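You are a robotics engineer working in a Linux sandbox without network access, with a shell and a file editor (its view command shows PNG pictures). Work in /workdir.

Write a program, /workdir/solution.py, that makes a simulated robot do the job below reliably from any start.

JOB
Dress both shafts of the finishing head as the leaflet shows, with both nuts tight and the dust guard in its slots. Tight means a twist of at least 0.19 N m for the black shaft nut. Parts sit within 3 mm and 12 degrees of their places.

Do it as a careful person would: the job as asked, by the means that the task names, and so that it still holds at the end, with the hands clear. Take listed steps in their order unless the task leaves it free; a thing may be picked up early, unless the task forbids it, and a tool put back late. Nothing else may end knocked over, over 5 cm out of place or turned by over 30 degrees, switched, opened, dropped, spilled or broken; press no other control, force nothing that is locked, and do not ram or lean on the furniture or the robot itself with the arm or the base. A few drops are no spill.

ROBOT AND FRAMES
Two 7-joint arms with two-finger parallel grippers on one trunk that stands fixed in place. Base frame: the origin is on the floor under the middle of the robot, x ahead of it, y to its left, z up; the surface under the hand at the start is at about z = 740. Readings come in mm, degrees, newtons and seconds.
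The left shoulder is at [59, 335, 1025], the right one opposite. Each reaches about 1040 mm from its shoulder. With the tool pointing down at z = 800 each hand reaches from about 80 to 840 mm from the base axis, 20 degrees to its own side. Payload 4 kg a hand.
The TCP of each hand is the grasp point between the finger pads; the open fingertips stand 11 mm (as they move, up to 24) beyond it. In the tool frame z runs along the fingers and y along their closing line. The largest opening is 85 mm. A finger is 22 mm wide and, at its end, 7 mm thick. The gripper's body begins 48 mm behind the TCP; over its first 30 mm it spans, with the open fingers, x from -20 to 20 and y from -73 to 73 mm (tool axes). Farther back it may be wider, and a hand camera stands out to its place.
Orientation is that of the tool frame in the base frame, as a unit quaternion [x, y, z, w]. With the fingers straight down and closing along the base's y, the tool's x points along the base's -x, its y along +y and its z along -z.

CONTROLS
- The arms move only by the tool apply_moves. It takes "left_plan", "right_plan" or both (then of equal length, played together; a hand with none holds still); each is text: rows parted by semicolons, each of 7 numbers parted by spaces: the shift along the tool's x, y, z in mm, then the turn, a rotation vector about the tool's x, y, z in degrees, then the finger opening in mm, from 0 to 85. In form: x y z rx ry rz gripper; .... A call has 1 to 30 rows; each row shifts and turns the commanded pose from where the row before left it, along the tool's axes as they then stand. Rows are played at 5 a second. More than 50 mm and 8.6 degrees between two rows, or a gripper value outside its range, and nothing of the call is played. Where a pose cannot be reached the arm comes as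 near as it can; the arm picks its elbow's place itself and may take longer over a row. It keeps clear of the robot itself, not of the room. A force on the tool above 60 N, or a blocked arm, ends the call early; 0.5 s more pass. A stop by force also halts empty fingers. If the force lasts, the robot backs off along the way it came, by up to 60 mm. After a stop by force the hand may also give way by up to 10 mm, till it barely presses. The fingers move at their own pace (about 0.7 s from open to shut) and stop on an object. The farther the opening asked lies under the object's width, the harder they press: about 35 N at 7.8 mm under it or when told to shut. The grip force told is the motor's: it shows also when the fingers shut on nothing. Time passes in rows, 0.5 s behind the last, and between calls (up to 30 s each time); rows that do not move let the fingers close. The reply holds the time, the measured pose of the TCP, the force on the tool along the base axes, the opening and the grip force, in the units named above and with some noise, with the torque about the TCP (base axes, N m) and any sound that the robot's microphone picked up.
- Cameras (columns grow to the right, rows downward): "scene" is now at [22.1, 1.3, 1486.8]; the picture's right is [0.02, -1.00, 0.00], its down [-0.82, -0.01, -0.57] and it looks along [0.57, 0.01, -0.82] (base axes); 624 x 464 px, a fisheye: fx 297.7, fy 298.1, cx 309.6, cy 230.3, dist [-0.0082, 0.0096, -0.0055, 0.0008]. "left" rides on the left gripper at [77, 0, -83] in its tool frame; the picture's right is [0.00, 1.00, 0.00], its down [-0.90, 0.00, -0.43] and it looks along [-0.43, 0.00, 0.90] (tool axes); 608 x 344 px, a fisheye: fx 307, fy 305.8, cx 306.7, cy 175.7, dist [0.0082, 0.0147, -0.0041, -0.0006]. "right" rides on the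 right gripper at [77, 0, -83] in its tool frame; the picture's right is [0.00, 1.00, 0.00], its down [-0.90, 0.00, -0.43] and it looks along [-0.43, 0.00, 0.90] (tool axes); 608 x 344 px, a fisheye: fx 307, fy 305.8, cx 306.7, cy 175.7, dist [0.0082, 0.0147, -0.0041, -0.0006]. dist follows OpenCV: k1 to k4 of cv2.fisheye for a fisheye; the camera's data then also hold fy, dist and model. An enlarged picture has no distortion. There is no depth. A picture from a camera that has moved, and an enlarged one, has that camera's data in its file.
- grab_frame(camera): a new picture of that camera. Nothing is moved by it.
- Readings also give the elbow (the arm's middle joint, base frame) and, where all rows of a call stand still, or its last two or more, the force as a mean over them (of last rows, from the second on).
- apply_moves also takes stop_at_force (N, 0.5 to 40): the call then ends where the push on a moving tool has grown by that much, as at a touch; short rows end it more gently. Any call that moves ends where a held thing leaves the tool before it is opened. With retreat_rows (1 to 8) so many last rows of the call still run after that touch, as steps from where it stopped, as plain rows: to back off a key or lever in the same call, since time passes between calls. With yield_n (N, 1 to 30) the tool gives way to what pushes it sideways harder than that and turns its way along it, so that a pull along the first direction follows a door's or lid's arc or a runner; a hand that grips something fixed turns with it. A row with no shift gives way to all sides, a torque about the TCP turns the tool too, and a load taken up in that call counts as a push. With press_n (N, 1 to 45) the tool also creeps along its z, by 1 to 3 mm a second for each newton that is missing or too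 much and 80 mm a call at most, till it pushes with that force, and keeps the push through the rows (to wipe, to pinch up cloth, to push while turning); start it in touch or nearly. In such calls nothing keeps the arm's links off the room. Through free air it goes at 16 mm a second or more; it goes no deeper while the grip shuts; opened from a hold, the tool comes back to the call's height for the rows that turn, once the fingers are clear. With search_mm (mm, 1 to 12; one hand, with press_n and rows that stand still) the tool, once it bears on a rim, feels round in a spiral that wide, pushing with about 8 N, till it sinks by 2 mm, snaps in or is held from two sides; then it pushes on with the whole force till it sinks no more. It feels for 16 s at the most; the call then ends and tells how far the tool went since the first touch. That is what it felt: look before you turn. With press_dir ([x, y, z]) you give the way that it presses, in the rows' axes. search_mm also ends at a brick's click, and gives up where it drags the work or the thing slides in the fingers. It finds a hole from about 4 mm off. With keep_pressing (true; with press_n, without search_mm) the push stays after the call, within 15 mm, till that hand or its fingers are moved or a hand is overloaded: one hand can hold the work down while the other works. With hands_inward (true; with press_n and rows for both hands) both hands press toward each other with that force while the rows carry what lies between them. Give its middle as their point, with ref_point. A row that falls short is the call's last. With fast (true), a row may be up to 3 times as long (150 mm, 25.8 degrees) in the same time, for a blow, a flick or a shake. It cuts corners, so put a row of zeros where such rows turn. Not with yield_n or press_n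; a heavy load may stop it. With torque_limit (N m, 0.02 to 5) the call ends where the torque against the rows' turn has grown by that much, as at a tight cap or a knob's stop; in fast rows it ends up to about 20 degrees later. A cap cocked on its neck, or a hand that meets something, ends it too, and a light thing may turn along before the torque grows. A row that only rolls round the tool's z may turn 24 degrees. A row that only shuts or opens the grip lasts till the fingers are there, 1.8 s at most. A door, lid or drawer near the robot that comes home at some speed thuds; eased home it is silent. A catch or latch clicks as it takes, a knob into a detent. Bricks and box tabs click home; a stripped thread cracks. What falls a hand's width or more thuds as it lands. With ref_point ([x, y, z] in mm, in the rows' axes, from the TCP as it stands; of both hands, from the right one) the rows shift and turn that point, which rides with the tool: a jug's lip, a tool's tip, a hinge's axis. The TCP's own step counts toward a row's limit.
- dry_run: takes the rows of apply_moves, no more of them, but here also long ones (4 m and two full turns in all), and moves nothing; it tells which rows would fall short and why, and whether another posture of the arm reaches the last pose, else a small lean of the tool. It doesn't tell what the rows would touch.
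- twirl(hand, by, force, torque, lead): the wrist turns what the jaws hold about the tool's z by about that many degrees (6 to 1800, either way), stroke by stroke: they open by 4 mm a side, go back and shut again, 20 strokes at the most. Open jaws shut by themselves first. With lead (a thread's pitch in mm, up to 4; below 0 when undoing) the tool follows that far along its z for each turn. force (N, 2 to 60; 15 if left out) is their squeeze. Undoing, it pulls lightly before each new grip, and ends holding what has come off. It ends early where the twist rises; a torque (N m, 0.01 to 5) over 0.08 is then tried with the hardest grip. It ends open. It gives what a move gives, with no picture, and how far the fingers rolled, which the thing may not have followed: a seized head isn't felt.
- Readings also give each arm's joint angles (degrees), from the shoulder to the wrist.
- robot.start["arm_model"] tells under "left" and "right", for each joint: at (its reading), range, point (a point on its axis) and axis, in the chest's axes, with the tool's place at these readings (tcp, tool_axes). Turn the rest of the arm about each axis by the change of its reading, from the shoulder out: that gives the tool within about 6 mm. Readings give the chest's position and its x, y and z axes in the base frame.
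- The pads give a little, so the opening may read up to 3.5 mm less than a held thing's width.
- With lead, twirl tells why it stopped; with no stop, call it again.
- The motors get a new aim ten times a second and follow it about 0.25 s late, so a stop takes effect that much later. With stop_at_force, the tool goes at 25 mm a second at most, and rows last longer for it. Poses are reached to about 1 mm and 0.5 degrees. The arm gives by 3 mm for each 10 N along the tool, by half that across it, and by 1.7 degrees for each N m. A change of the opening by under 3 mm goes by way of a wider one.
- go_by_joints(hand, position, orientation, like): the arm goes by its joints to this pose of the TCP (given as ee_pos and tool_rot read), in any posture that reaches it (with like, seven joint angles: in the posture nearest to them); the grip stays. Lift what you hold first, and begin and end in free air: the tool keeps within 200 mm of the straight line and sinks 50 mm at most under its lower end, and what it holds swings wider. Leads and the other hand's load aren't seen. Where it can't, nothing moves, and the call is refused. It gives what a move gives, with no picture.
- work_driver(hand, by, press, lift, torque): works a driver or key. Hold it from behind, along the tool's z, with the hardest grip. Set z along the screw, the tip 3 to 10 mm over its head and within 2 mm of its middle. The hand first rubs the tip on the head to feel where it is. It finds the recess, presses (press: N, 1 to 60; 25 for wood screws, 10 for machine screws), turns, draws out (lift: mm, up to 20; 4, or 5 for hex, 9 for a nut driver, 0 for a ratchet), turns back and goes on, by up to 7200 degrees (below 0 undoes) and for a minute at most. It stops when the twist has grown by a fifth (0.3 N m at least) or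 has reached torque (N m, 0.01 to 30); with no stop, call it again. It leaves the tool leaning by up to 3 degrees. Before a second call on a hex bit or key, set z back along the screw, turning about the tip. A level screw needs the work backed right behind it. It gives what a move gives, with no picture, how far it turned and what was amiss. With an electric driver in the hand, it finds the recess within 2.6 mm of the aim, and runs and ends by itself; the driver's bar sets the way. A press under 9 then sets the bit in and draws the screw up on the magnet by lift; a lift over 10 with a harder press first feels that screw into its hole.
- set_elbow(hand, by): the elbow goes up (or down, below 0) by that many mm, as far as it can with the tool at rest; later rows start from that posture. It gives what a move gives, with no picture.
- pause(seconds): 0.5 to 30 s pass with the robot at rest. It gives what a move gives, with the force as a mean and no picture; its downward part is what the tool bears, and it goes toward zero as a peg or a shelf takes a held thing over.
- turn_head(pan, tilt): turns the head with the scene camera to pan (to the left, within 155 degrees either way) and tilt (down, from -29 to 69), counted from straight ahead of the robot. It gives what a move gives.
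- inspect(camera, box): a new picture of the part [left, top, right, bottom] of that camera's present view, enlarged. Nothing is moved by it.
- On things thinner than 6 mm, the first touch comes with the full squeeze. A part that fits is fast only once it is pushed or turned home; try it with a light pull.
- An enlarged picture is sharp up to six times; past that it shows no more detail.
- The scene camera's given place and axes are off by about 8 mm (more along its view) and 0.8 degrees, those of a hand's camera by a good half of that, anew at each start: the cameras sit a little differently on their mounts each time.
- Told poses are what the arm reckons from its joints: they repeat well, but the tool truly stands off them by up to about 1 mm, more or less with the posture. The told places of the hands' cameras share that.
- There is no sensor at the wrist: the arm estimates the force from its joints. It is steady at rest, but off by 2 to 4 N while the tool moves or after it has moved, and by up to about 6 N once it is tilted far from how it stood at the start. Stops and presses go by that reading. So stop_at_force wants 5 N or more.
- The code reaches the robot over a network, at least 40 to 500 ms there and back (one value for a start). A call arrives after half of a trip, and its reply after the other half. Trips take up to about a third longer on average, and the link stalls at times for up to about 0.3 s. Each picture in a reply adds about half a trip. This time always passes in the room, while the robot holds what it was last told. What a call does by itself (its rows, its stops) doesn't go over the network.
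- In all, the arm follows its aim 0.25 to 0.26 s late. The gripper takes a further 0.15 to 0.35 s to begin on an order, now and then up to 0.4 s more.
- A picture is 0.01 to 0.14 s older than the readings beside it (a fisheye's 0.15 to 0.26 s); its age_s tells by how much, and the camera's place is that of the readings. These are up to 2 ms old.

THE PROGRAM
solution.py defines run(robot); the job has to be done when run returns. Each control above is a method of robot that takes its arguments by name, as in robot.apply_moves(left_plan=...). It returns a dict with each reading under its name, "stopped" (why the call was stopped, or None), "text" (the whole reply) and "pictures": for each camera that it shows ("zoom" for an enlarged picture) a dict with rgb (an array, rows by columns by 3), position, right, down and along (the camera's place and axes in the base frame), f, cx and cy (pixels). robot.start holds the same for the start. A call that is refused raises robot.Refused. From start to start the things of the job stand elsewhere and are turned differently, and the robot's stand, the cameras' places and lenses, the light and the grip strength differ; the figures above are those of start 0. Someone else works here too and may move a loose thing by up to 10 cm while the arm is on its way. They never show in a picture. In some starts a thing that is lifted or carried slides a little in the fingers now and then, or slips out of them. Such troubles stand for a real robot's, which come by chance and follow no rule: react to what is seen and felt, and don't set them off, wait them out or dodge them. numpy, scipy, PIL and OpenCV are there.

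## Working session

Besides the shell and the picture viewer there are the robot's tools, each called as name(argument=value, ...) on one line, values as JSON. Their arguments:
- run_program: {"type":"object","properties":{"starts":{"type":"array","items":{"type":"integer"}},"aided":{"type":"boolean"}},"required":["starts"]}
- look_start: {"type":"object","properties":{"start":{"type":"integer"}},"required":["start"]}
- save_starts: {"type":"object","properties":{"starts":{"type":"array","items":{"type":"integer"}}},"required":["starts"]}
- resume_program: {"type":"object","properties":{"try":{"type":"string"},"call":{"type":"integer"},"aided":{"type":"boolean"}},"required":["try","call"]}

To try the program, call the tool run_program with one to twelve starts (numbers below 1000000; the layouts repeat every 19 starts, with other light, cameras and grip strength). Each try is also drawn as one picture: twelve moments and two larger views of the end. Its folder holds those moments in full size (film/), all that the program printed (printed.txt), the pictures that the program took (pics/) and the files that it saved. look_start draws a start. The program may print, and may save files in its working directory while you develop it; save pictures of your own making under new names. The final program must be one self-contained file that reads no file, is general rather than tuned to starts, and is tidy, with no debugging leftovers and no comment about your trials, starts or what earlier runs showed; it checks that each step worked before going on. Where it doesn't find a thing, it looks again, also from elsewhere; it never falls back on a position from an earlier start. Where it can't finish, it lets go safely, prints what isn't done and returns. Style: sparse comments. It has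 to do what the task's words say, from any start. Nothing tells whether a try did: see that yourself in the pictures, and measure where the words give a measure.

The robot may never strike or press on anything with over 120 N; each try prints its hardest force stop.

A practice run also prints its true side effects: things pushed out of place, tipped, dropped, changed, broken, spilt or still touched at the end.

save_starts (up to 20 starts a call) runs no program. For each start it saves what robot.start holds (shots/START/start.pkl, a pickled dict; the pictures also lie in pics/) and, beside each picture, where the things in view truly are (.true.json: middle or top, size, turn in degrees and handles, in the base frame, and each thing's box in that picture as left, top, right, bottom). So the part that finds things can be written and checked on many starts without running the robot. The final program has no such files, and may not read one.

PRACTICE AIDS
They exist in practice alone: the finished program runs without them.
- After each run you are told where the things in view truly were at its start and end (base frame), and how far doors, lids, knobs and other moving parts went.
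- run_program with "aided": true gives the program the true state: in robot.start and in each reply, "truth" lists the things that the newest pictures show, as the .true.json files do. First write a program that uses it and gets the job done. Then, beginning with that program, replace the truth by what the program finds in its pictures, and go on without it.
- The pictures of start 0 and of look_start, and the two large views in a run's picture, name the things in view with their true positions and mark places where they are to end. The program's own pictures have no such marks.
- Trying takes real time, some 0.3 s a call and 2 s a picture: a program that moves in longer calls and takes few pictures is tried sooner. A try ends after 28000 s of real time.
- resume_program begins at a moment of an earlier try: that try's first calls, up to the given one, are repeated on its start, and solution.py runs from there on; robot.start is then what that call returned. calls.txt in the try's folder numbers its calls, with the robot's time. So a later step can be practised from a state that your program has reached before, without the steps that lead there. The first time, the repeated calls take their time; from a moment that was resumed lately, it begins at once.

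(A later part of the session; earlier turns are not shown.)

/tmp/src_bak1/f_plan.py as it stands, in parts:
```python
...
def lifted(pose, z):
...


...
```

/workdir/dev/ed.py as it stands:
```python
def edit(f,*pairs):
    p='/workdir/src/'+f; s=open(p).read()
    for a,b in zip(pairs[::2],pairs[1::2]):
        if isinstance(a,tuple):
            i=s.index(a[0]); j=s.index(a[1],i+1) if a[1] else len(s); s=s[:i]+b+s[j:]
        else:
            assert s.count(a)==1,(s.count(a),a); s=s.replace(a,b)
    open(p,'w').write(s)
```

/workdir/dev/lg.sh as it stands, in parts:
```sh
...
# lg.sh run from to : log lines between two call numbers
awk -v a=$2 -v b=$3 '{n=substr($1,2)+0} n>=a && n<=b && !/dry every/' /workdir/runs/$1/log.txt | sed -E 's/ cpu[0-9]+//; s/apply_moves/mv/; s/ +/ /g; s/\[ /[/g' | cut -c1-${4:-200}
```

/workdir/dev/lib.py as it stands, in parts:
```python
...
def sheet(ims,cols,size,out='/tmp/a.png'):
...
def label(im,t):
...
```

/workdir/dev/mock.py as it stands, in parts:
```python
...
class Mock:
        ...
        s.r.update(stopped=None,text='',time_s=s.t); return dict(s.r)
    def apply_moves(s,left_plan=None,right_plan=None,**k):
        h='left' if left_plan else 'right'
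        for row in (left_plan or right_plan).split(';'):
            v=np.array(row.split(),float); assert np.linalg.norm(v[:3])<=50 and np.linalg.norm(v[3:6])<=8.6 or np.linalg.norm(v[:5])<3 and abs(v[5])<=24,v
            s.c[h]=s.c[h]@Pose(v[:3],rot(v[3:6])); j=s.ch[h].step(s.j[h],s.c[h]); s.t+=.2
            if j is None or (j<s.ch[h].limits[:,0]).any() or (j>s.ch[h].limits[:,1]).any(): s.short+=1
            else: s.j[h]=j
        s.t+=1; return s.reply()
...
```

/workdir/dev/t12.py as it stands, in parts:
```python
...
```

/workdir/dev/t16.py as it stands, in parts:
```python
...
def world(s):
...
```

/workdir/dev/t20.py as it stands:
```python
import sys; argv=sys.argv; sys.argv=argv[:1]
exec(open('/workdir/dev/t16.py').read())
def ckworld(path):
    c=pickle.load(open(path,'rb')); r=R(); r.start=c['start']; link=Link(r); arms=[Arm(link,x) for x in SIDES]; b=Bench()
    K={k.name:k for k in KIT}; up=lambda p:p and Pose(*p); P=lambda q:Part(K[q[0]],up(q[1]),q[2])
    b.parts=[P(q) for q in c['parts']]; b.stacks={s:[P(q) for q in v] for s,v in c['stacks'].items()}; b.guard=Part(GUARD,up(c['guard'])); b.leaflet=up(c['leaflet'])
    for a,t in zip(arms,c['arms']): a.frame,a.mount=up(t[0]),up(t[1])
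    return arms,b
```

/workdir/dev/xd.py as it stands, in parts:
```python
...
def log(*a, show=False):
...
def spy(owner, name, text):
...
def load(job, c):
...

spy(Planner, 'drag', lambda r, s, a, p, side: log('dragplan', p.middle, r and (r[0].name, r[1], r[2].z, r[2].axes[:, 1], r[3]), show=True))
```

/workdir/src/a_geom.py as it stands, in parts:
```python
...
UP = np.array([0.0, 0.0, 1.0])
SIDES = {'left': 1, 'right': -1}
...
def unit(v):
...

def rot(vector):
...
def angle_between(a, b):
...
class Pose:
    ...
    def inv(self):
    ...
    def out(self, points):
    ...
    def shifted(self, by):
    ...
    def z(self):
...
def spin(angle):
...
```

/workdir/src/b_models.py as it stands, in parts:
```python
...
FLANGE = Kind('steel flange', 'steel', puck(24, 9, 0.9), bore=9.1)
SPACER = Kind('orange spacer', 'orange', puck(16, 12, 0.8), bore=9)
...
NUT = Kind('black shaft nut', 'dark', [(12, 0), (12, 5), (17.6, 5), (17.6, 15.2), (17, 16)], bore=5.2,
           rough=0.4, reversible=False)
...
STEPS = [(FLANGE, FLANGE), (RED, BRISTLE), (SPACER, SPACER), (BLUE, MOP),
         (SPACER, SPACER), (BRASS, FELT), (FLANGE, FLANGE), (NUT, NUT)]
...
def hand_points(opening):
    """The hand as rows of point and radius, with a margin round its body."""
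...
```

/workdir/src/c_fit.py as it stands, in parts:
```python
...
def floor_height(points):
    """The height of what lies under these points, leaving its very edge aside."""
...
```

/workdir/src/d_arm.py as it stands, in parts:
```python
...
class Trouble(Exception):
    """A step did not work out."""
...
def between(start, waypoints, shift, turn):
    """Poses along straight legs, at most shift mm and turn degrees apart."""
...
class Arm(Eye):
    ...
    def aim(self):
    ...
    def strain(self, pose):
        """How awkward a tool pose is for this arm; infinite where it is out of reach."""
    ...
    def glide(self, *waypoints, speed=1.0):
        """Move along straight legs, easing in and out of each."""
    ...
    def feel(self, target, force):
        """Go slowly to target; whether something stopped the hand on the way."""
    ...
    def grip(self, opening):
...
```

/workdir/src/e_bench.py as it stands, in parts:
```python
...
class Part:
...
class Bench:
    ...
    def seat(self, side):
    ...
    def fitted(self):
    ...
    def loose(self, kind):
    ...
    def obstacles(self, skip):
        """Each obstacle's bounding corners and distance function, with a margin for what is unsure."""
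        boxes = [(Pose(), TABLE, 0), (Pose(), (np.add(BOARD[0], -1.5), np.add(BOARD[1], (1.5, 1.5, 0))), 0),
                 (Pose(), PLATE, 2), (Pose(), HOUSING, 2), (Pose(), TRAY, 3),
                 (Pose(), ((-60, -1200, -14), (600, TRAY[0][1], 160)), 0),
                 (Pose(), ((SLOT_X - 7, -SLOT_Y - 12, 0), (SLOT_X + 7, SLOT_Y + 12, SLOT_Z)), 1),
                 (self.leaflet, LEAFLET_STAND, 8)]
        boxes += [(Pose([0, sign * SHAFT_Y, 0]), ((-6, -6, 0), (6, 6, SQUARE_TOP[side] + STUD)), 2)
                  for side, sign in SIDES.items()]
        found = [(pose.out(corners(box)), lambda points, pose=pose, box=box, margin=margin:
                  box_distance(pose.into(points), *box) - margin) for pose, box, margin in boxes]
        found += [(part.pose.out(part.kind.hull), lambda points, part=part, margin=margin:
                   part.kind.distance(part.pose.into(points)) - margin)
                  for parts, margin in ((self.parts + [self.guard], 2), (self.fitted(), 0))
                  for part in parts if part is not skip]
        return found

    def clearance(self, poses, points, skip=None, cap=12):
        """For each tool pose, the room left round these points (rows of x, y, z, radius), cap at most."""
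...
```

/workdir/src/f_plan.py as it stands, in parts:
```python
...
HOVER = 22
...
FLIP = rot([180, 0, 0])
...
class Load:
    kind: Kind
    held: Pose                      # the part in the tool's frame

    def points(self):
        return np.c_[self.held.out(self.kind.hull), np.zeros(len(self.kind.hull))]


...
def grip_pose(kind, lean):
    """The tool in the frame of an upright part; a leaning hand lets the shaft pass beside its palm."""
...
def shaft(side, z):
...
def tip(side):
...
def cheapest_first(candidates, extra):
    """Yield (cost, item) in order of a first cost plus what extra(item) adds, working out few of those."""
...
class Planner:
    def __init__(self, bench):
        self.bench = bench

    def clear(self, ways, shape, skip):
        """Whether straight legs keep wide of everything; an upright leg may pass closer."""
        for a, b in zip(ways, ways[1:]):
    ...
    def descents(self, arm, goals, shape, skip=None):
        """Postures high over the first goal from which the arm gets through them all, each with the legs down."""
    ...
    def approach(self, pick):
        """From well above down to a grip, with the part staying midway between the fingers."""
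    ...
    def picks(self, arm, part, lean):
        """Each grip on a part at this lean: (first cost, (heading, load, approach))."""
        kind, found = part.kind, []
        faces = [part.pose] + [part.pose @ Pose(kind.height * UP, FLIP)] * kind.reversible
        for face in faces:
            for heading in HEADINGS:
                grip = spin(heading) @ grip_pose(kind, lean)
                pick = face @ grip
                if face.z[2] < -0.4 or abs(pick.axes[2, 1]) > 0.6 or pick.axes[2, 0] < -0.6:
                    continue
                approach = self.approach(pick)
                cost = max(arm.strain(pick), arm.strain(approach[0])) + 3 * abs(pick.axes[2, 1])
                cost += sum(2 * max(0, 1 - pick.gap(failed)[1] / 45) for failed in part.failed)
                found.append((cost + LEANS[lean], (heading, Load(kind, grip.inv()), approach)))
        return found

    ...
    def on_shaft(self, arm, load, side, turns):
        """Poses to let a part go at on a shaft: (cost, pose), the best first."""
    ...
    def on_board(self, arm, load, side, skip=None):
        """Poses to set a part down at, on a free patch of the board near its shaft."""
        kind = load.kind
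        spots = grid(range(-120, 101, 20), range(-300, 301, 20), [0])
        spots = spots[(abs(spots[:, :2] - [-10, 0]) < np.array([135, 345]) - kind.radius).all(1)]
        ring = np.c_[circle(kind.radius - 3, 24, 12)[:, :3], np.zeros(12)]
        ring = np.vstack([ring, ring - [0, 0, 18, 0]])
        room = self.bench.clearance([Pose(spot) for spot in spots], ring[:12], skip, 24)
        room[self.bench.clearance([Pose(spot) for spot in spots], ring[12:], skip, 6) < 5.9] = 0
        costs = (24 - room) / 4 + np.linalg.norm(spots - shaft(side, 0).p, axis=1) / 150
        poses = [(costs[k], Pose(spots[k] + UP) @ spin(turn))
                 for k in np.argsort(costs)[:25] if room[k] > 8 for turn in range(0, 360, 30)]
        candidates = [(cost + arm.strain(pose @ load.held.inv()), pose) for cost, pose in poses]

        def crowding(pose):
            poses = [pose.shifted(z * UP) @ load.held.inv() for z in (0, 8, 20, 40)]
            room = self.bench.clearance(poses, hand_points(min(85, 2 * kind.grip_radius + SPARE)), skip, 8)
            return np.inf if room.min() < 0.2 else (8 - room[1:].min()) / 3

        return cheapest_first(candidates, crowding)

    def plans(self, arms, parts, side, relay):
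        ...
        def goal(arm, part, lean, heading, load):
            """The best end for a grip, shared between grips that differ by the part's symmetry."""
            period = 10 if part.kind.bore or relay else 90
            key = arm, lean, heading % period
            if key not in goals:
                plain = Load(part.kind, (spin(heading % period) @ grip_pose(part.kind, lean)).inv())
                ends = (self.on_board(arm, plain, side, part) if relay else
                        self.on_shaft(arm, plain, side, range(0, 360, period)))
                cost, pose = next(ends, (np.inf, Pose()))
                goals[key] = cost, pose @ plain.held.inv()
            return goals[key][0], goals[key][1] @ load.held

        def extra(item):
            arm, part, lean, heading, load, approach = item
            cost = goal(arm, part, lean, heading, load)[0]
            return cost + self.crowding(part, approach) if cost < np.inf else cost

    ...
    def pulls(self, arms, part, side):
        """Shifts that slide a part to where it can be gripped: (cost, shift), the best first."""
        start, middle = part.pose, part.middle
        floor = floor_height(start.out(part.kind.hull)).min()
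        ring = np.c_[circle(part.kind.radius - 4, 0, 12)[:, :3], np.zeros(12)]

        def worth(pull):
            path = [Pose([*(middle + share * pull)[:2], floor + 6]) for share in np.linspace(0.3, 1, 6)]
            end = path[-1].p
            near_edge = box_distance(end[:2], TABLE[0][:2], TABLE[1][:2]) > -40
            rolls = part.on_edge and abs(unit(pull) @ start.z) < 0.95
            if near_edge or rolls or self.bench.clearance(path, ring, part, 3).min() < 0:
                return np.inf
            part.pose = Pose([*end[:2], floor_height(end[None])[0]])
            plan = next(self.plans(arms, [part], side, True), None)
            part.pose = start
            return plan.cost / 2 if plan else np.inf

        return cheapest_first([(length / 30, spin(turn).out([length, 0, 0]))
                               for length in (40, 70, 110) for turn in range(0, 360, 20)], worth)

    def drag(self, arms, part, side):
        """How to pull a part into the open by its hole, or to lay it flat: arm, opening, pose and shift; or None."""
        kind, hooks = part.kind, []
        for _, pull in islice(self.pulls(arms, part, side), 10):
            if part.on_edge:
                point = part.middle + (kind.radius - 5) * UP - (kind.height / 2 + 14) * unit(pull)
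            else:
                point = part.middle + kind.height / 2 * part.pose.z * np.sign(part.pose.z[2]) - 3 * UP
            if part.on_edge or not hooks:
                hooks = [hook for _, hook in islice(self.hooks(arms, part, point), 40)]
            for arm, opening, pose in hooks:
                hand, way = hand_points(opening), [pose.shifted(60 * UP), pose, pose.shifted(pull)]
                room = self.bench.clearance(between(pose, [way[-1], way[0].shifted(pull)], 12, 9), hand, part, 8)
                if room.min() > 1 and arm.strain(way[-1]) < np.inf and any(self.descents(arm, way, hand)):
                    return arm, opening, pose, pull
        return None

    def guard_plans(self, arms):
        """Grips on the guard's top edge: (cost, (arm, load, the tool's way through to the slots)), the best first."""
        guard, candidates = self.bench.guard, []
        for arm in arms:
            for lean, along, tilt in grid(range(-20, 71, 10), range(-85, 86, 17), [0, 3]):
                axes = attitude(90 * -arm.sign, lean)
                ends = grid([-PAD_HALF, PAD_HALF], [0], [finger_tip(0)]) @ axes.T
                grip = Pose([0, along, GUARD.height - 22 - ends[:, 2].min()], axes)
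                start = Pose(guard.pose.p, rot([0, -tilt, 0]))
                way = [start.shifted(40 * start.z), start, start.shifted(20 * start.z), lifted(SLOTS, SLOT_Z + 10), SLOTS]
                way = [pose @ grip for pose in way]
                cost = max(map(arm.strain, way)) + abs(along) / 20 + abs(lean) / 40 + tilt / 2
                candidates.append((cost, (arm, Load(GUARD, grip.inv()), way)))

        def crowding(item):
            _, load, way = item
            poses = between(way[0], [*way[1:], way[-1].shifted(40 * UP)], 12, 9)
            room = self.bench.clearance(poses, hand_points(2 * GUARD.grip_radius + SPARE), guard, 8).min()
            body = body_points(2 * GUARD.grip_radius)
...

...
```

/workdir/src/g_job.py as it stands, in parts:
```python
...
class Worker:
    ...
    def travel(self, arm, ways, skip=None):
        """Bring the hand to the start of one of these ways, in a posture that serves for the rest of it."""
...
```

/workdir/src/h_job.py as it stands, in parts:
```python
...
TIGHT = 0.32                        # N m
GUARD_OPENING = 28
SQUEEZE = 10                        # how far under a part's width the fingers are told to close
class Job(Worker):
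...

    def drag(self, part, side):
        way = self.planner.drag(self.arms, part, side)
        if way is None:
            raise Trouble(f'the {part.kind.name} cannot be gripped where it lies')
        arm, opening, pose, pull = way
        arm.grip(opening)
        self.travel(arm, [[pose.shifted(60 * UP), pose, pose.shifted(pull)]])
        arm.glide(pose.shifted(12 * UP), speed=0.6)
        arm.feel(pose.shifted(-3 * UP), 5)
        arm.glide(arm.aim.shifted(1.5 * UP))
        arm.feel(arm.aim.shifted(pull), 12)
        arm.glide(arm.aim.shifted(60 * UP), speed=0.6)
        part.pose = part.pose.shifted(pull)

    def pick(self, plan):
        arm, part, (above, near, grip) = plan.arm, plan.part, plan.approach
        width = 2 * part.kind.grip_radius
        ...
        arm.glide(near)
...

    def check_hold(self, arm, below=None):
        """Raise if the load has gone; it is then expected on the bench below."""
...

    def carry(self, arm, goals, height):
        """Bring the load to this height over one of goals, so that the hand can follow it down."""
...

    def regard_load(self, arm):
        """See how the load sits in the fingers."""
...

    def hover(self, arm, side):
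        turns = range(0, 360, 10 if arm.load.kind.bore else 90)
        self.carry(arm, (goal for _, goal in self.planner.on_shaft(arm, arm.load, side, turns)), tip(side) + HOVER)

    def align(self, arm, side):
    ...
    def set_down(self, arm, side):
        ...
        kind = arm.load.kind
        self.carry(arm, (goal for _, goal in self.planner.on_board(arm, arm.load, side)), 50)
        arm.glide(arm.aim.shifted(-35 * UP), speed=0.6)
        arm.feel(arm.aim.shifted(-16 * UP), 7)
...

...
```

View /tmp/a.png

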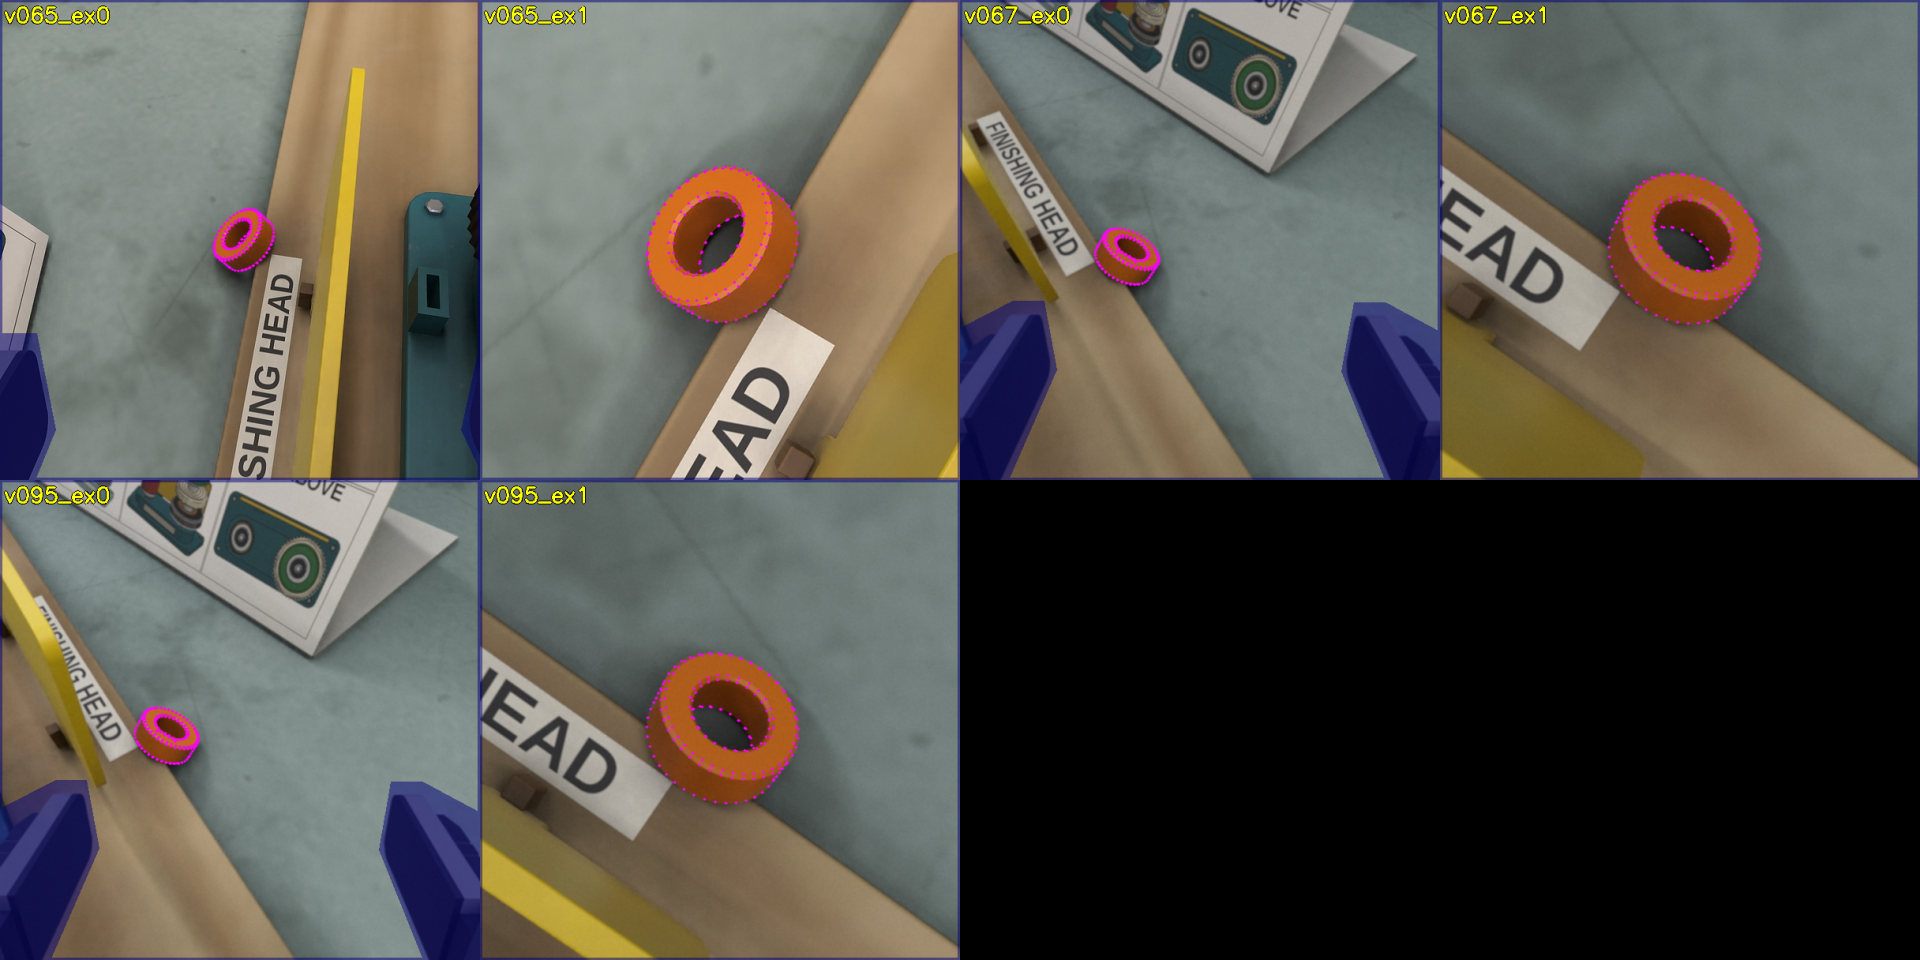

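```bash
cd /workdir; python3 - <<'E'
exec(open('/workdir/dev/lib.py').read())
fs=sorted(glob.glob('/workdir/runs/027_start8/v0[6-9]*_ex0.pkl'))[2:]
ims=[]
for f in fs:
    t,_=pickle.load(open(f,'rb')); ims.append(label(t[0]['rgb'].copy(),f[-12:-8]))
sheet(ims,6,260)
E
grep "apply_moves r" runs/027_start8/log.txt | awk '{n=substr($1,2)+0} n>445' | sed -E 's/ cpu[0-9]+//; s/apply_moves/mv/; s/ +/ /g; s/\[ /[/g' | cut -c1-130 | sed -n 1,45p
```

```text
[446 800s p73] mv r [155.8 -94.4 23.5] F [1.3 1.9 -0.4] w 0.0 25.3 j [7 76 17 50 -80 71 58] 
[447 803s p73] mv r {'stop_at_force': 12} [193.4 -107.6 25.2] F [1.7 2. 0.7] w 0.0 24.9 j [4 82 18 33 -78 75 48] 
[448 805s p73] mv r [193.8 -108. 83.9] F [2. 1.8 1. ] w 0.0 25.4 j [4 77 21 34 -78 78 45] 
[450 809s p73] mv r [131.5 -172.6 80.1] F [2. 1.4 -0.5] w 85.3 0.0 j [-12 59 -13 87 -90 40 140] 
[454 814s p74] mv r [101.4 -113.6 124. ] F [1.5 0.2 -1.9] w 85.3 0.0 j [37 56 46 61 -48 65 42] 
[457 834s p75] mv r [101.2 -113.7 123.5] F [0.9 0.8 -1.6] w 0.0 24.8 j [37 56 46 61 -48 65 42] 
[459 838s p75] mv r [155.7 -94.2 85.2] F [2.4 2.2 1.3] w 0.0 24.6 j [8 70 22 51 -81 75 54] 
[461 840s p75] mv r [155.2 -94.6 37.5] F [3.5 1.3 2.1] w 0.0 24.6 j [8 74 20 50 -82 73 57] 
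[462 841s p75] mv r {'stop_at_force': 5} [156.3 -94. 22.5] F [3.9 2.5 2.3] w 0.0 20.6 j [8 76 21 50 -83 73 58] 
[463 842s p75] mv r [155.3 -94.3 23.4] F [2.9 2.1 0.9] w 0.0 21.2 j [8 76 21 50 -83 73 58] 
[464 844s p75] mv r {'stop_at_force': 12} [192.9 -107.5 23.2] F [2.2 2.1 0.5] w 0.0 25.3 j [5 82 22 32 -81 76 48] 
[465 846s p75] mv r [193.2 -108.2 84.1] F [2.3 1.3 1.2] w 0.0 25.5 j [5 77 22 34 -79 78 45] 
[467 850s p75] mv r [131.4 -173.4 79.2] F [2.3 3.3 -0.9] w 85.3 0.2 j [-10 59 -8 87 -92 44 140] 
[471 855s p76] mv r [100.1 -114.4 125.1] F [1.4 2.4 -1.9] w 85.3 0.1 j [38 56 48 62 -50 65 44] 
[474 872s p77] mv r [100.2 -114.2 124.7] F [1.5 0. -2.6] w 0.0 24.5 j [38 56 48 62 -50 65 44] 
[476 876s p77] mv r [154.4 -93.8 84.7] F [2.9 3. 1.9] w 0.0 24.2 j [9 70 24 51 -83 76 54] 
[478 878s p77] mv r [155.2 -94. 37.5] F [1.8 0.9 1. ] w 0.0 24.4 j [9 75 23 50 -84 74 57] 
[479 879s p77] mv r {'stop_at_force': 5} [155.6 -94.1 23.4] F [4. 0.8 1.3] w 0.0 25.2 j [8 76 22 50 -84 73 58] 
[480 880s p77] mv r [154.9 -93.9 24.2] F [4.3 1.2 2.7] w 0.0 21.0 j [8 76 22 50 -84 73 58] 
[481 883s p77] mv r {'stop_at_force': 12} [192.3 -107.2 25.1] F [2.6 0.9 1.5] w 0.0 24.9 j [5 82 23 33 -82 76 48] 
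[482 885s p77] mv r [192.7 -107.9 83.5] F [1.9 2. 0. ] w 0.0 25.3 j [6 77 25 35 -83 79 45] 
[484 889s p77] mv r [130.7 -172.6 80.2] F [3.5 1.9 -0.2] w 85.3 0.1 j [-8 58 -5 88 -94 46 140] 
[488 894s p78] mv r [101.2 -113. 123.2] F [2.1 0.8 -1. ] w 85.3 0.1 j [38 57 50 62 -52 66 44] 
[491 910s p79] mv r [101.3 -113. 123.2] F [2.8 2.1 -1.3] w 0.0 24.3 j [38 57 50 62 -52 66 44] 
[493 914s p79] mv r [155.9 -93.3 84.7] F [2.9 1.7 0.9] w 0.0 24.2 j [10 71 25 51 -84 76 54] 
[495 916s p79] mv r [155.9 -93.1 37.3] F [2.9 1.7 0.1] w 0.0 24.5 j [9 75 25 50 -86 75 57] 
[496 917s p79] mv r {'stop_at_force': 5} [156.3 -92.9 23.8] F [3.8 1. 1.5] w 0.0 24.2 j [9 76 24 50 -86 74 58] 
[497 919s p79] mv r [155.9 -92.8 25.5] F [3.4 2.5 0.6] w 0.0 24.5 j [9 76 24 50 -86 74 58] 
[498 921s p79] mv r {'stop_at_force': 12} [193.6 -107.1 24.4] F [2.2 1.2 0.6] w 0.0 24.3 j [5 83 25 32 -84 77 48] 
[499 923s p79] mv r [192.8 -106.3 83.6] F [2.2 1.4 0.5] w 0.0 24.5 j [6 77 25 35 -82 79 45] 
[501 927s p79] mv r [131.5 -171.8 80.3] F [3. 3. -0.3] w 85.3 0.0 j [10 60 25 88 -107 66 136] 
[505 932s p80] mv r [101.1 -112.3 124. ] F [2.2 1. -2.3] w 85.3 0.0 j [40 58 54 61 -55 68 45] 
[508 949s p81] mv r [101. -112.4 123.8] F [2.4 0.6 -2. ] w 0.0 24.6 j [40 58 54 61 -55 68 45] 
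[510 954s p81] mv r [156.3 -92.3 84.9] F [2.3 1.7 1.3] w 0.0 24.6 j [11 71 30 51 -88 79 54] 
[512 957s p81] mv r [155.8 -92.8 37.6] F [1.1 1.1 2.1] w 0.0 24.7 j [11 76 28 50 -89 77 57] 
[513 958s p81] mv r {'stop_at_force': 5} [156.4 -92.8 22.7] F [3.4 1.4 2.4] w 0.0 21.3 j [10 77 28 50 -89 76 58] 
[514 959s p81] mv r [155.8 -92.7 23.6] F [2.4 1.1 1.6] w 0.0 25.0 j [10 77 28 50 -89 76 58] 
[515 961s p81] mv r {'stop_at_force': 12} [193.1 -106.9 23.7] F [2.3 2. 0.4] w 0.0 24.7 j [6 83 28 32 -87 78 48] 
[516 963s p81] mv r [193.7 -106.6 83.9] F [2.8 2.7 -0.1] w 0.0 24.5 j [7 78 30 34 -87 80 45] 
[518 966s p81] mv r [131.5 -171.3 79.8] F [2.9 1.7 -0.1] w 85.3 0.0 j [13 61 30 88 -110 69 134] 
[522 972s p82] mv r [101.2 -112.7 124.1] F [3.1 0.9 -1.2] w 85.3 0.0 j [39 58 54 62 -55 68 45] 
[525 988s p83] mv r [100.9 -112.5 123.9] F [1.6 0.4 -0.1] w 0.0 17.1 j [39 58 54 62 -55 68 45] 
[527 992s p83] mv r [155.3 -92.1 85.4] F [3.6 0.3 1.5] w 0.0 16.7 j [11 71 30 52 -88 79 54] 
[529 994s p83] mv r [155.7 -92.3 36.9] F [2.7 -0.8 1.4] w 0.0 17.0 j [11 76 28 51 -89 76 57] 
[530 996s p83] mv r {'stop_at_force': 5} [155.9 -92.3 23.1] F [4. 0.6 0.7] w 0.0 21.1 j [10 77 28 50 -89 76 58] 
```

View /tmp/a.png

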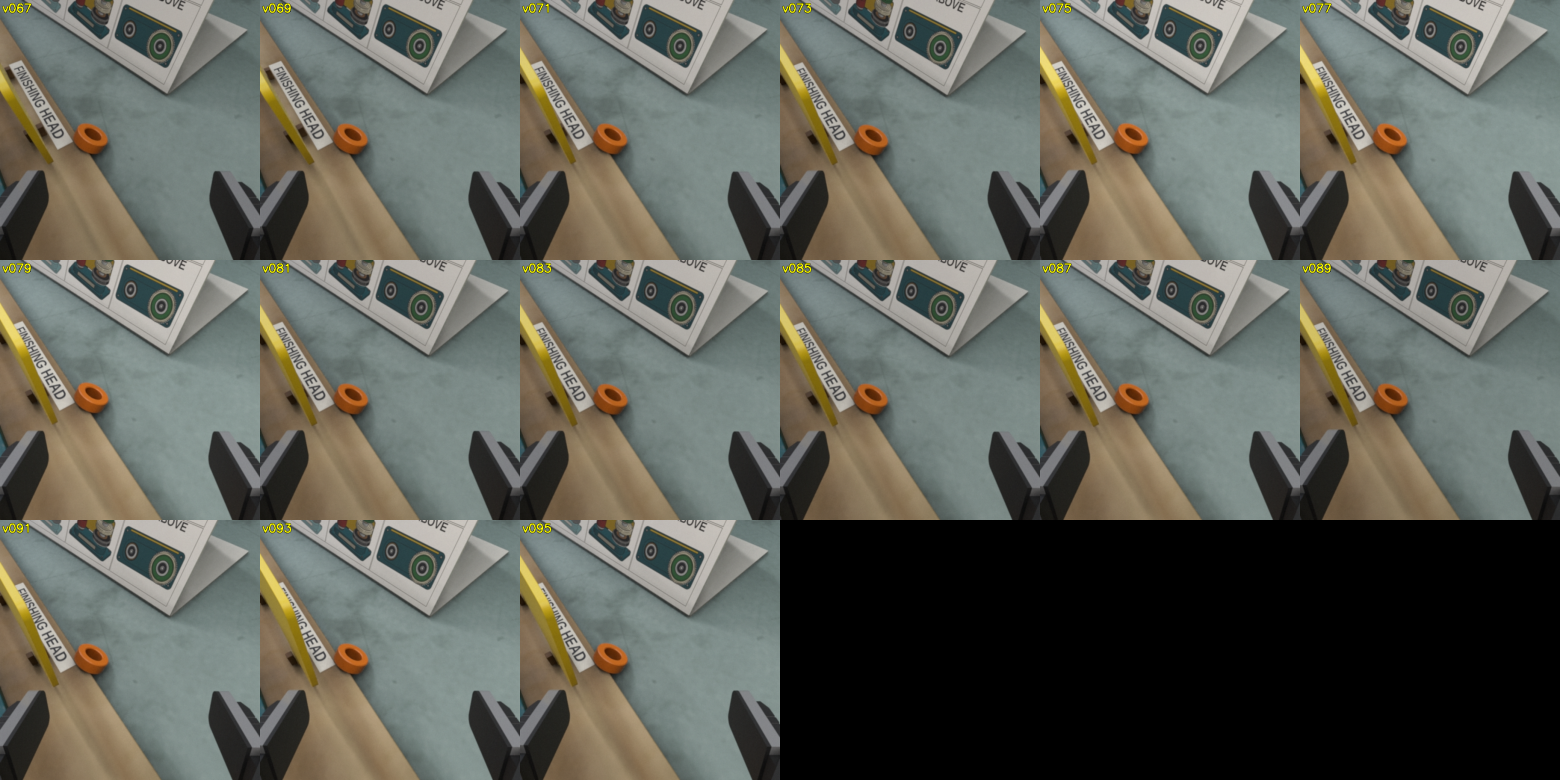

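```bash
cd /workdir; cat > /tmp/e.py <<'E'
import sys; sys.path.insert(0,'/workdir/dev')
from ed import edit
edit('f_plan.py',
"""        self.bench = bench

""","""        self.bench = bench
        self.pulled = []            # where each earlier pull began, and its shift

""",
"""        return cheapest_first([(length / 30, spin(turn).out([length, 0, 0]))
                               for length in (40, 70, 110) for turn in range(0, 360, 20)], worth)
""","""        vain = [pull for origin, pull in self.pulled if np.linalg.norm(origin - middle) < 10]
        pulls = [spin(turn).out([length, 0, 0]) for length in (40, 70, 110) for turn in range(0, 360, 20)]
        return cheapest_first([(np.linalg.norm(pull) / 30 + 3 * sum(angle_between(pull, old) < 35 for old in vain), pull)
                               for pull in pulls], worth)
""",
("    def drag(self","    def guard_plans"), '''    def drag(self, arms, part, side):
        """How to pull a part into the open by its hole, or to lay it flat: arm, opening and way; or None."""
        kind, hooks = part.kind, []
        face = part.pose.z * np.sign(part.pose.z[2])
        for _, pull in islice(self.pulls(arms, part, side), 10):
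            if part.on_edge:
                point, slope = part.middle + (kind.radius - 5) * UP - (kind.height / 2 + 14) * unit(pull), 0 * UP
            else:
                point, fall = part.middle + kind.height / 2 * face - 3 * UP, max(0, face @ unit(pull) / face[2])
                slope = 0.6 * kind.radius * (unit(pull) - fall * UP) / max(1, fall)
            if part.on_edge or not hooks:
                hooks = [hook for _, hook in islice(self.hooks(arms, part, point), 40)]
            for arm, opening, pose in hooks:
                hand = hand_points(opening)
                way = [pose.shifted(shift) for shift in (60 * UP, 0, slope, pull + slope[2] * UP, pull + 60 * UP)]
                room = self.bench.clearance(between(pose, way[2:], 12, 9), hand, part, 8)
                if room.min() > 1 and arm.strain(way[-2]) < np.inf and any(self.descents(arm, way, hand)):
                    self.pulled.append((part.middle, pull))
                    return arm, opening, way
        return None

''')
edit('h_job.py', ("    def drag(self","    def pick("), '''    def drag(self, part, side):
        plan = self.planner.drag(self.arms, part, side)
        if plan is None:
            raise Trouble(f'the {part.kind.name} cannot be gripped where it lies')
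        arm, opening, way = plan
        arm.grip(opening)
        self.travel(arm, [way])
        arm.glide(way[1].shifted(12 * UP), speed=0.6)
        arm.feel(way[1].shifted(-5 * UP), 5)
        arm.glide(arm.aim.shifted(1.5 * UP))
        for start, end in zip(way[1:3], way[2:4]):
            arm.feel(arm.aim.shifted(end.p - start.p), 12)
        arm.glide(arm.aim.shifted(60 * UP), speed=0.6)
        part.pose = part.pose.shifted(way[3].p - way[1].p)

''', "GUARD_OPENING = 28", "GUARD_OPENING = 36")
edit('e_bench.py', "((self.parts + [self.guard], 2), (self.fitted(), 0))", "((self.parts, 2), ([self.guard], 5), (self.fitted(), 0))")
E
python3 /tmp/e.py
python3 - <<'E'
s=open('/workdir/dev/xd.py').read()
i=s.index("spy(Planner, 'drag'")
s=s[:i]+"spy(Planner, 'drag', lambda r, s, a, p, side: log('dragplan', p.middle, r and (r[0].name, float(r[1]), r[2][1].z, r[2][1].axes[:, 1], r[2][3].p - r[2][1].p), show=True))\n"
open('/workdir/dev/xd.py','w').write(s)
E
cat > dev/t31.py <<'E'
exec(open('/workdir/dev/t20.py').read())
arms,b=ckworld('/workdir/runs/027_start8/ck0360.pkl'); pl=Planner(b)
part=b.loose(SPACER)[0]; part.pose=Pose([144.9,-81.7,-4.4],rot([0,39.4,0]))
for k in range(4):
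    t=time.time(); r=pl.drag(arms,part,'right')
    print(r and (r[0].name,r[1],r[2][1].z,r[2][1].axes[:,1],[w.p-r[2][1].p for w in r[2][2:4]]),time.time()-t)
E
python3 dev/t31.py; cat dev/t16.py
```

```text
('right', np.float64(0.0), array([ 0.14,  0.81, -0.57]), array([ 0.41, -0.58, -0.71]), [array([ 9.02, -3.28, -7.41]), array([ 37.59, -13.68,  -7.41])]) 12.167043447494507
('right', np.float64(0.0), array([ 0.14,  0.81, -0.57]), array([ 0.41, -0.58, -0.71]), [array([ 4.8 , -8.31, -3.94]), array([ 35.  , -60.62,  -3.94])]) 12.192682027816772
('right', np.float64(0.0), array([ 0.14,  0.81, -0.57]), array([ 0.41, -0.58, -0.71]), [array([ 9.02,  3.28, -7.41]), array([37.59, 13.68, -7.41])]) 13.705368757247925
('right', np.float64(0.0), array([ 0.14,  0.81, -0.57]), array([ 0.41, -0.58, -0.71]), [array([ 9.02, -3.28, -7.41]), array([ 37.59, -13.68,  -7.41])]) 13.47713327407837
__name__='x'; exec(open('/workdir/dev/t12.py').read())
class R: pass
def world(s):
    r=R(); r.start=pickle.load(open('/workdir/shots/%d/start.pkl'%s,'rb')); link=Link(r); F,P=layout(s)
    arms=[Arm(link,x) for x in SIDES]; b=Bench(); b.guard=Part(GUARD,Pose([107,0,0])); b.leaflet=Pose(*pickle.load(open('/workdir/dev/leaf.pkl','rb')).get(s,([230,150,-14],rot([0,30.5,0]))))
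    for a in arms:
        a.frame=Pose(F); park=Pose([430,a.sign*720,1000],attitude(a.sign*45,30))
        for hd in(90,-90):
            j=a.chain.follow(a.joints,between(a.measured,[Pose([430,a.sign*450,1060],attitude(hd,0)),park],60,12))
            if j is not None and abs(j[6])<100: break
        else: print('no park')
        link.readings[a.name+'_joint angles']=j; a.commanded=park
    for k,p,tilt,t in P:
        n=np.array([np.sign(p[0])*(abs(p[0]+10)>145),np.sign(p[1])*(abs(p[1])>355),0.]); 
        ax=np.cos(np.radians(tilt))*UP+np.sin(np.radians(tilt))*unit(n) if tilt>1 and n.any() else UP
        pose=Pose(p,tipping(unit(ax))@rot([0,0,t['yaw']]))@Pose(-k.middle)
        pts=pose.out(k.hull); pose=pose.shifted(UP*max(0,-(pts[:,2]-floor_height(pts)).min()))
        b.parts.append(Part(k,pose,1))
    return arms,b
if __name__=='x' and len(sys.argv)>1:
  for s in map(int,sys.argv[1:]):
    arms,b=world(s); pl=Planner(b); out=[]; t0=time.time()
    for step in STEPS:
        for side,k in zip(SIDES,step):
            if not b.loose(k): continue
            p=pl.plan(arms,b.loose(k),side)
            if p is None: out.append('NONE %s %s'%(k.colour,[q.middle.round() for q in b.loose(k)])); q=b.loose(k)[0]
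            else:
                q=p.part; lean=angle_between(p.load.held.z,-np.eye(3)[2])
                out.append('%s%s%s:%d/%.1f/%d'%('RELAY ' if p.relay else '',k.colour[:2],p.arm.name[0].upper(),round(lean),p.cost,p.goal.p[2]-b.seat(side)))
            b.parts.remove(q); q.pose=shaft(side,b.seat(side)); b.stacks[side].append(q)
    print(s,'%.0fs'%(time.time()-t0),*out)
```

```bash
cd /workdir; cat > /tmp/e.py <<'E'
import sys; sys.path.insert(0,'/workdir/dev')
from ed import edit
edit('h_job.py', """        arm, opening, way = plan
        arm.grip(opening)
""","""        arm, arm.opening, way = plan
""")
E
python3 /tmp/e.py
cat > dev/t32.py <<'E'
import sys; argv=sys.argv; sys.argv=argv[:1]
exec(open('/workdir/dev/t16.py').read())
spots={'front':(-78,60,0),'frontR':(-80,-70,0),'housing':(0,14,34),'end':(0,153,0),'endR':(0,-153,0),'behind':(84,20,0),'behindR':(84,-85,0),'plate':(50,0,8),'plateL':(50,88,8),'rear':(160,0,-14),'rear2':(126,40,0)}
for lay in map(int,argv[1:]):
  for kind,step in ((SPACER,4),(FLANGE,6),(NUT,7)):
    arms,b=world(lay); b.parts=[]
    for st in STEPS[:step]:
        for side,k in zip(SIDES,st): b.stacks[side].append(Part(k,shaft(side,b.seat(side))))
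    out=[]
    for name,p in spots.items():
        pose=Pose(p)
        if kind is FLANGE and name.startswith('behind'): pose=Pose([80,p[1],4],rot([0,10,0]))
        if kind is FLANGE and name.startswith('plate'): pose=Pose([58,p[1],8])
        if kind is FLANGE and name=='rear2': pose=Pose([134,p[1],0])
        part=Part(kind,pose,1); b.parts=[part]; pl=Planner(b); t=time.time()
        r=pl.plan(arms,[part],'left')
        res=('relay' if r.relay else 'ok') if r else None
        if not r:
            d=pl.drag(arms,part,'left'); res='drag%s'%(d[2][3].p-d[2][1].p)[:2].round() if d else 'NONE'
        out.append('%s:%s(%.0f)'%(name,res,time.time()-t))
    print(lay,kind.colour,*out,flush=True)
E
(timeout 560 python3 dev/t32.py 3 > /tmp/o1 2>&1 &) ; timeout 560 python3 dev/t32.py 0 > /tmp/o2 2>&1; sleep 5; cat /tmp/o1 /tmp/o2
```

```text
3 orange front:ok(0) frontR:ok(0) housing:drag[-70.   0.](86) end:ok(0) endR:ok(0) behind:NONE(4) behindR:drag[ 12. -69.](10) plate:NONE(4) plateL:NONE(4) rear:drag[ 20. -35.](35) rear2:NONE(4)
0 orange front:ok(0) frontR:ok(0) housing:drag[-70.   0.](66) end:ok(0) endR:ok(0) behind:NONE(4) behindR:drag[ 12. -69.](8) plate:NONE(3) plateL:NONE(4) rear:NONE(2) rear2:NONE(2)
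0 steel front:ok(0) frontR:ok(0) housing:drag[-70.   0.](60) end:ok(0) endR:ok(0) behind:ok(1) behindR:NONE(3) plate:NONE(3) plateL:NONE(4) rear:NONE(2) rear2:NONE(2)
0 dark front:relay(1) frontR:relay(1) housing:drag[-70.   0.](72) end:ok(0) endR:relay(1) behind:NONE(2) behindR:drag[  19. -108.](6) plate:NONE(2) plateL:NONE(3) rear:NONE(2) rear2:NONE(2)
```

```bash
cd /workdir; cat > /tmp/e.py <<'E'
import sys; sys.path.insert(0,'/workdir/dev')
from ed import edit
edit('f_plan.py',
"""    held: Pose                      # the part in the tool's frame
""","""    held: Pose                      # the part in the tool's frame
    inverted: bool = False          # taken upside down, to be stood on its edge
""",
"""        faces = [part.pose] + [part.pose @ Pose(kind.height * UP, FLIP)] * kind.reversible
        for face in faces:
""","""        inverted = kind is NUT and part.pose.z[2] < -0.4
        for face in [part.pose] + [part.pose @ Pose(kind.height * UP, FLIP)] * (kind.reversible or inverted):
""",
"Load(kind, grip.inv()), approach)))", "Load(kind, grip.inv(), inverted), approach)))",
"""        poses = [(costs[k], Pose(spots[k] + UP) @ spin(turn))
""","""        stance = Pose(axes=rot(-90 * load.inverted * load.held.axes[1]))
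        stance = stance.shifted((1 - stance.out(kind.hull)[:, 2].min()) * UP)
        poses = [(costs[k], Pose(spots[k]) @ spin(turn) @ stance)
""",
"""            key = arm, lean, heading % period
            if key not in goals:
                plain = Load(part.kind, (spin(heading % period) @ grip_pose(part.kind, lean)).inv())
""","""            key = arm, lean, heading % period, load.inverted
            if key not in goals:
                plain = Load(part.kind, (spin(heading % period) @ grip_pose(part.kind, lean)).inv(), load.inverted)
""",
"""            arm, part, lean, heading, load, approach = item
            cost = goal(arm, part, lean, heading, load)[0]
""","""            arm, part, lean, heading, load, approach = item
            cost = np.inf if load.inverted and not relay else goal(arm, part, lean, heading, load)[0]
""")
edit('h_job.py',
("    def carry(self","    def regard_load"), '''    def carry(self, arm, ways):
        """Bring the load to the start of one of these ways, so that the hand can follow the rest of it."""
        try:
            self.travel(arm, ([pose @ arm.load.held.inv() for pose in way] for way in ways))
        finally:
            self.check_hold(arm)

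''',
"""        self.carry(arm, (goal for _, goal in self.planner.on_shaft(arm, arm.load, side, turns)), tip(side) + HOVER)
""","""        goals = self.planner.on_shaft(arm, arm.load, side, turns)
        self.carry(arm, ([lifted(goal, tip(side) + HOVER), goal] for _, goal in goals))
""",
"""        self.carry(arm, (goal for _, goal in self.planner.on_board(arm, arm.load, side)), 50)
""","""        self.carry(arm, ([goal.shifted(49 * UP), goal] for _, goal in self.planner.on_board(arm, arm.load, side)))
""")
E
python3 /tmp/e.py
cat > dev/t33.py <<'E'
import sys; argv=sys.argv; sys.argv=argv[:1]
exec(open('/workdir/dev/t16.py').read())
for lay in map(int,argv[1:]):
    arms,b=world(lay); b.parts=[]
    for st in STEPS[:7]:
        for side,k in zip(SIDES,st): b.stacks[side].append(Part(k,shaft(side,b.seat(side))))
    for p in ((-100,20),(20,200),(-190,100),(-80,-200)):
        part=Part(NUT,Pose([*p,16+floor_height(np.array([[*p,0.]]))[0]],FLIP),1); b.parts=[part]; pl=Planner(b); out=[]
        for k in range(3):
            t=time.time(); r=pl.plan(arms,[part],'left')
            if not r: out.append('NONE'); break
            pick=r.approach[-1]; end=r.goal@r.load.held.inv()
            part.pose=end@pick.inv()@part.pose
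            out.append('%s relay%d inv%d lean %.0f->%.0f cost %.1f tilt %.0f low %.1f (%.0fs)|'%(r.arm.name,r.relay,r.load.inverted,angle_between(pick.z,-UP),angle_between(end.z,-UP),r.cost,angle_between(part.pose.z,UP),part.pose.out(NUT.hull)[:,2].min(),time.time()-t))
        print(lay,p,*out,flush=True)
E
python3 dev/t33.py 3 4 5
```

```text
Traceback (most recent call last):
  File "/workdir/dev/t33.py", line 10, in <module>
    t=time.time(); r=pl.plan(arms,[part],'left')
                     ~~~~~~~^^^^^^^^^^^^^^^^^^^^
  File "/workdir/src/f_plan.py", line 237, in plan
    for plan in islice(self.plans(arms, parts, side, relay), 25):
                ~~~~~~^^^^^^^^^^^^^^^^^^^^^^^^^^^^^^^^^^^^^^^^^^
  File "/workdir/src/f_plan.py", line 222, in plans
    for arm in arms for part in parts for lean in leans for cost, pick in self.picks(arm, part, lean)]
                                                                          ~~~~~~~~~~^^^^^^^^^^^^^^^^^
  File "/workdir/src/f_plan.py", line 136, in picks
    for face in [part.pose] + [part.pose @ Pose(kind.height * UP, FLIP)] * (kind.reversible or inverted):
                              ~~~~~~~~~~~~~~~~~~~~~~~~~~~~~~~~~~~~~~~~~~~^~~~~~~~~~~~~~~~~~~~~~~~~~~~~~~
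TypeError: can't multiply sequence by non-int of type 'numpy.bool'
```

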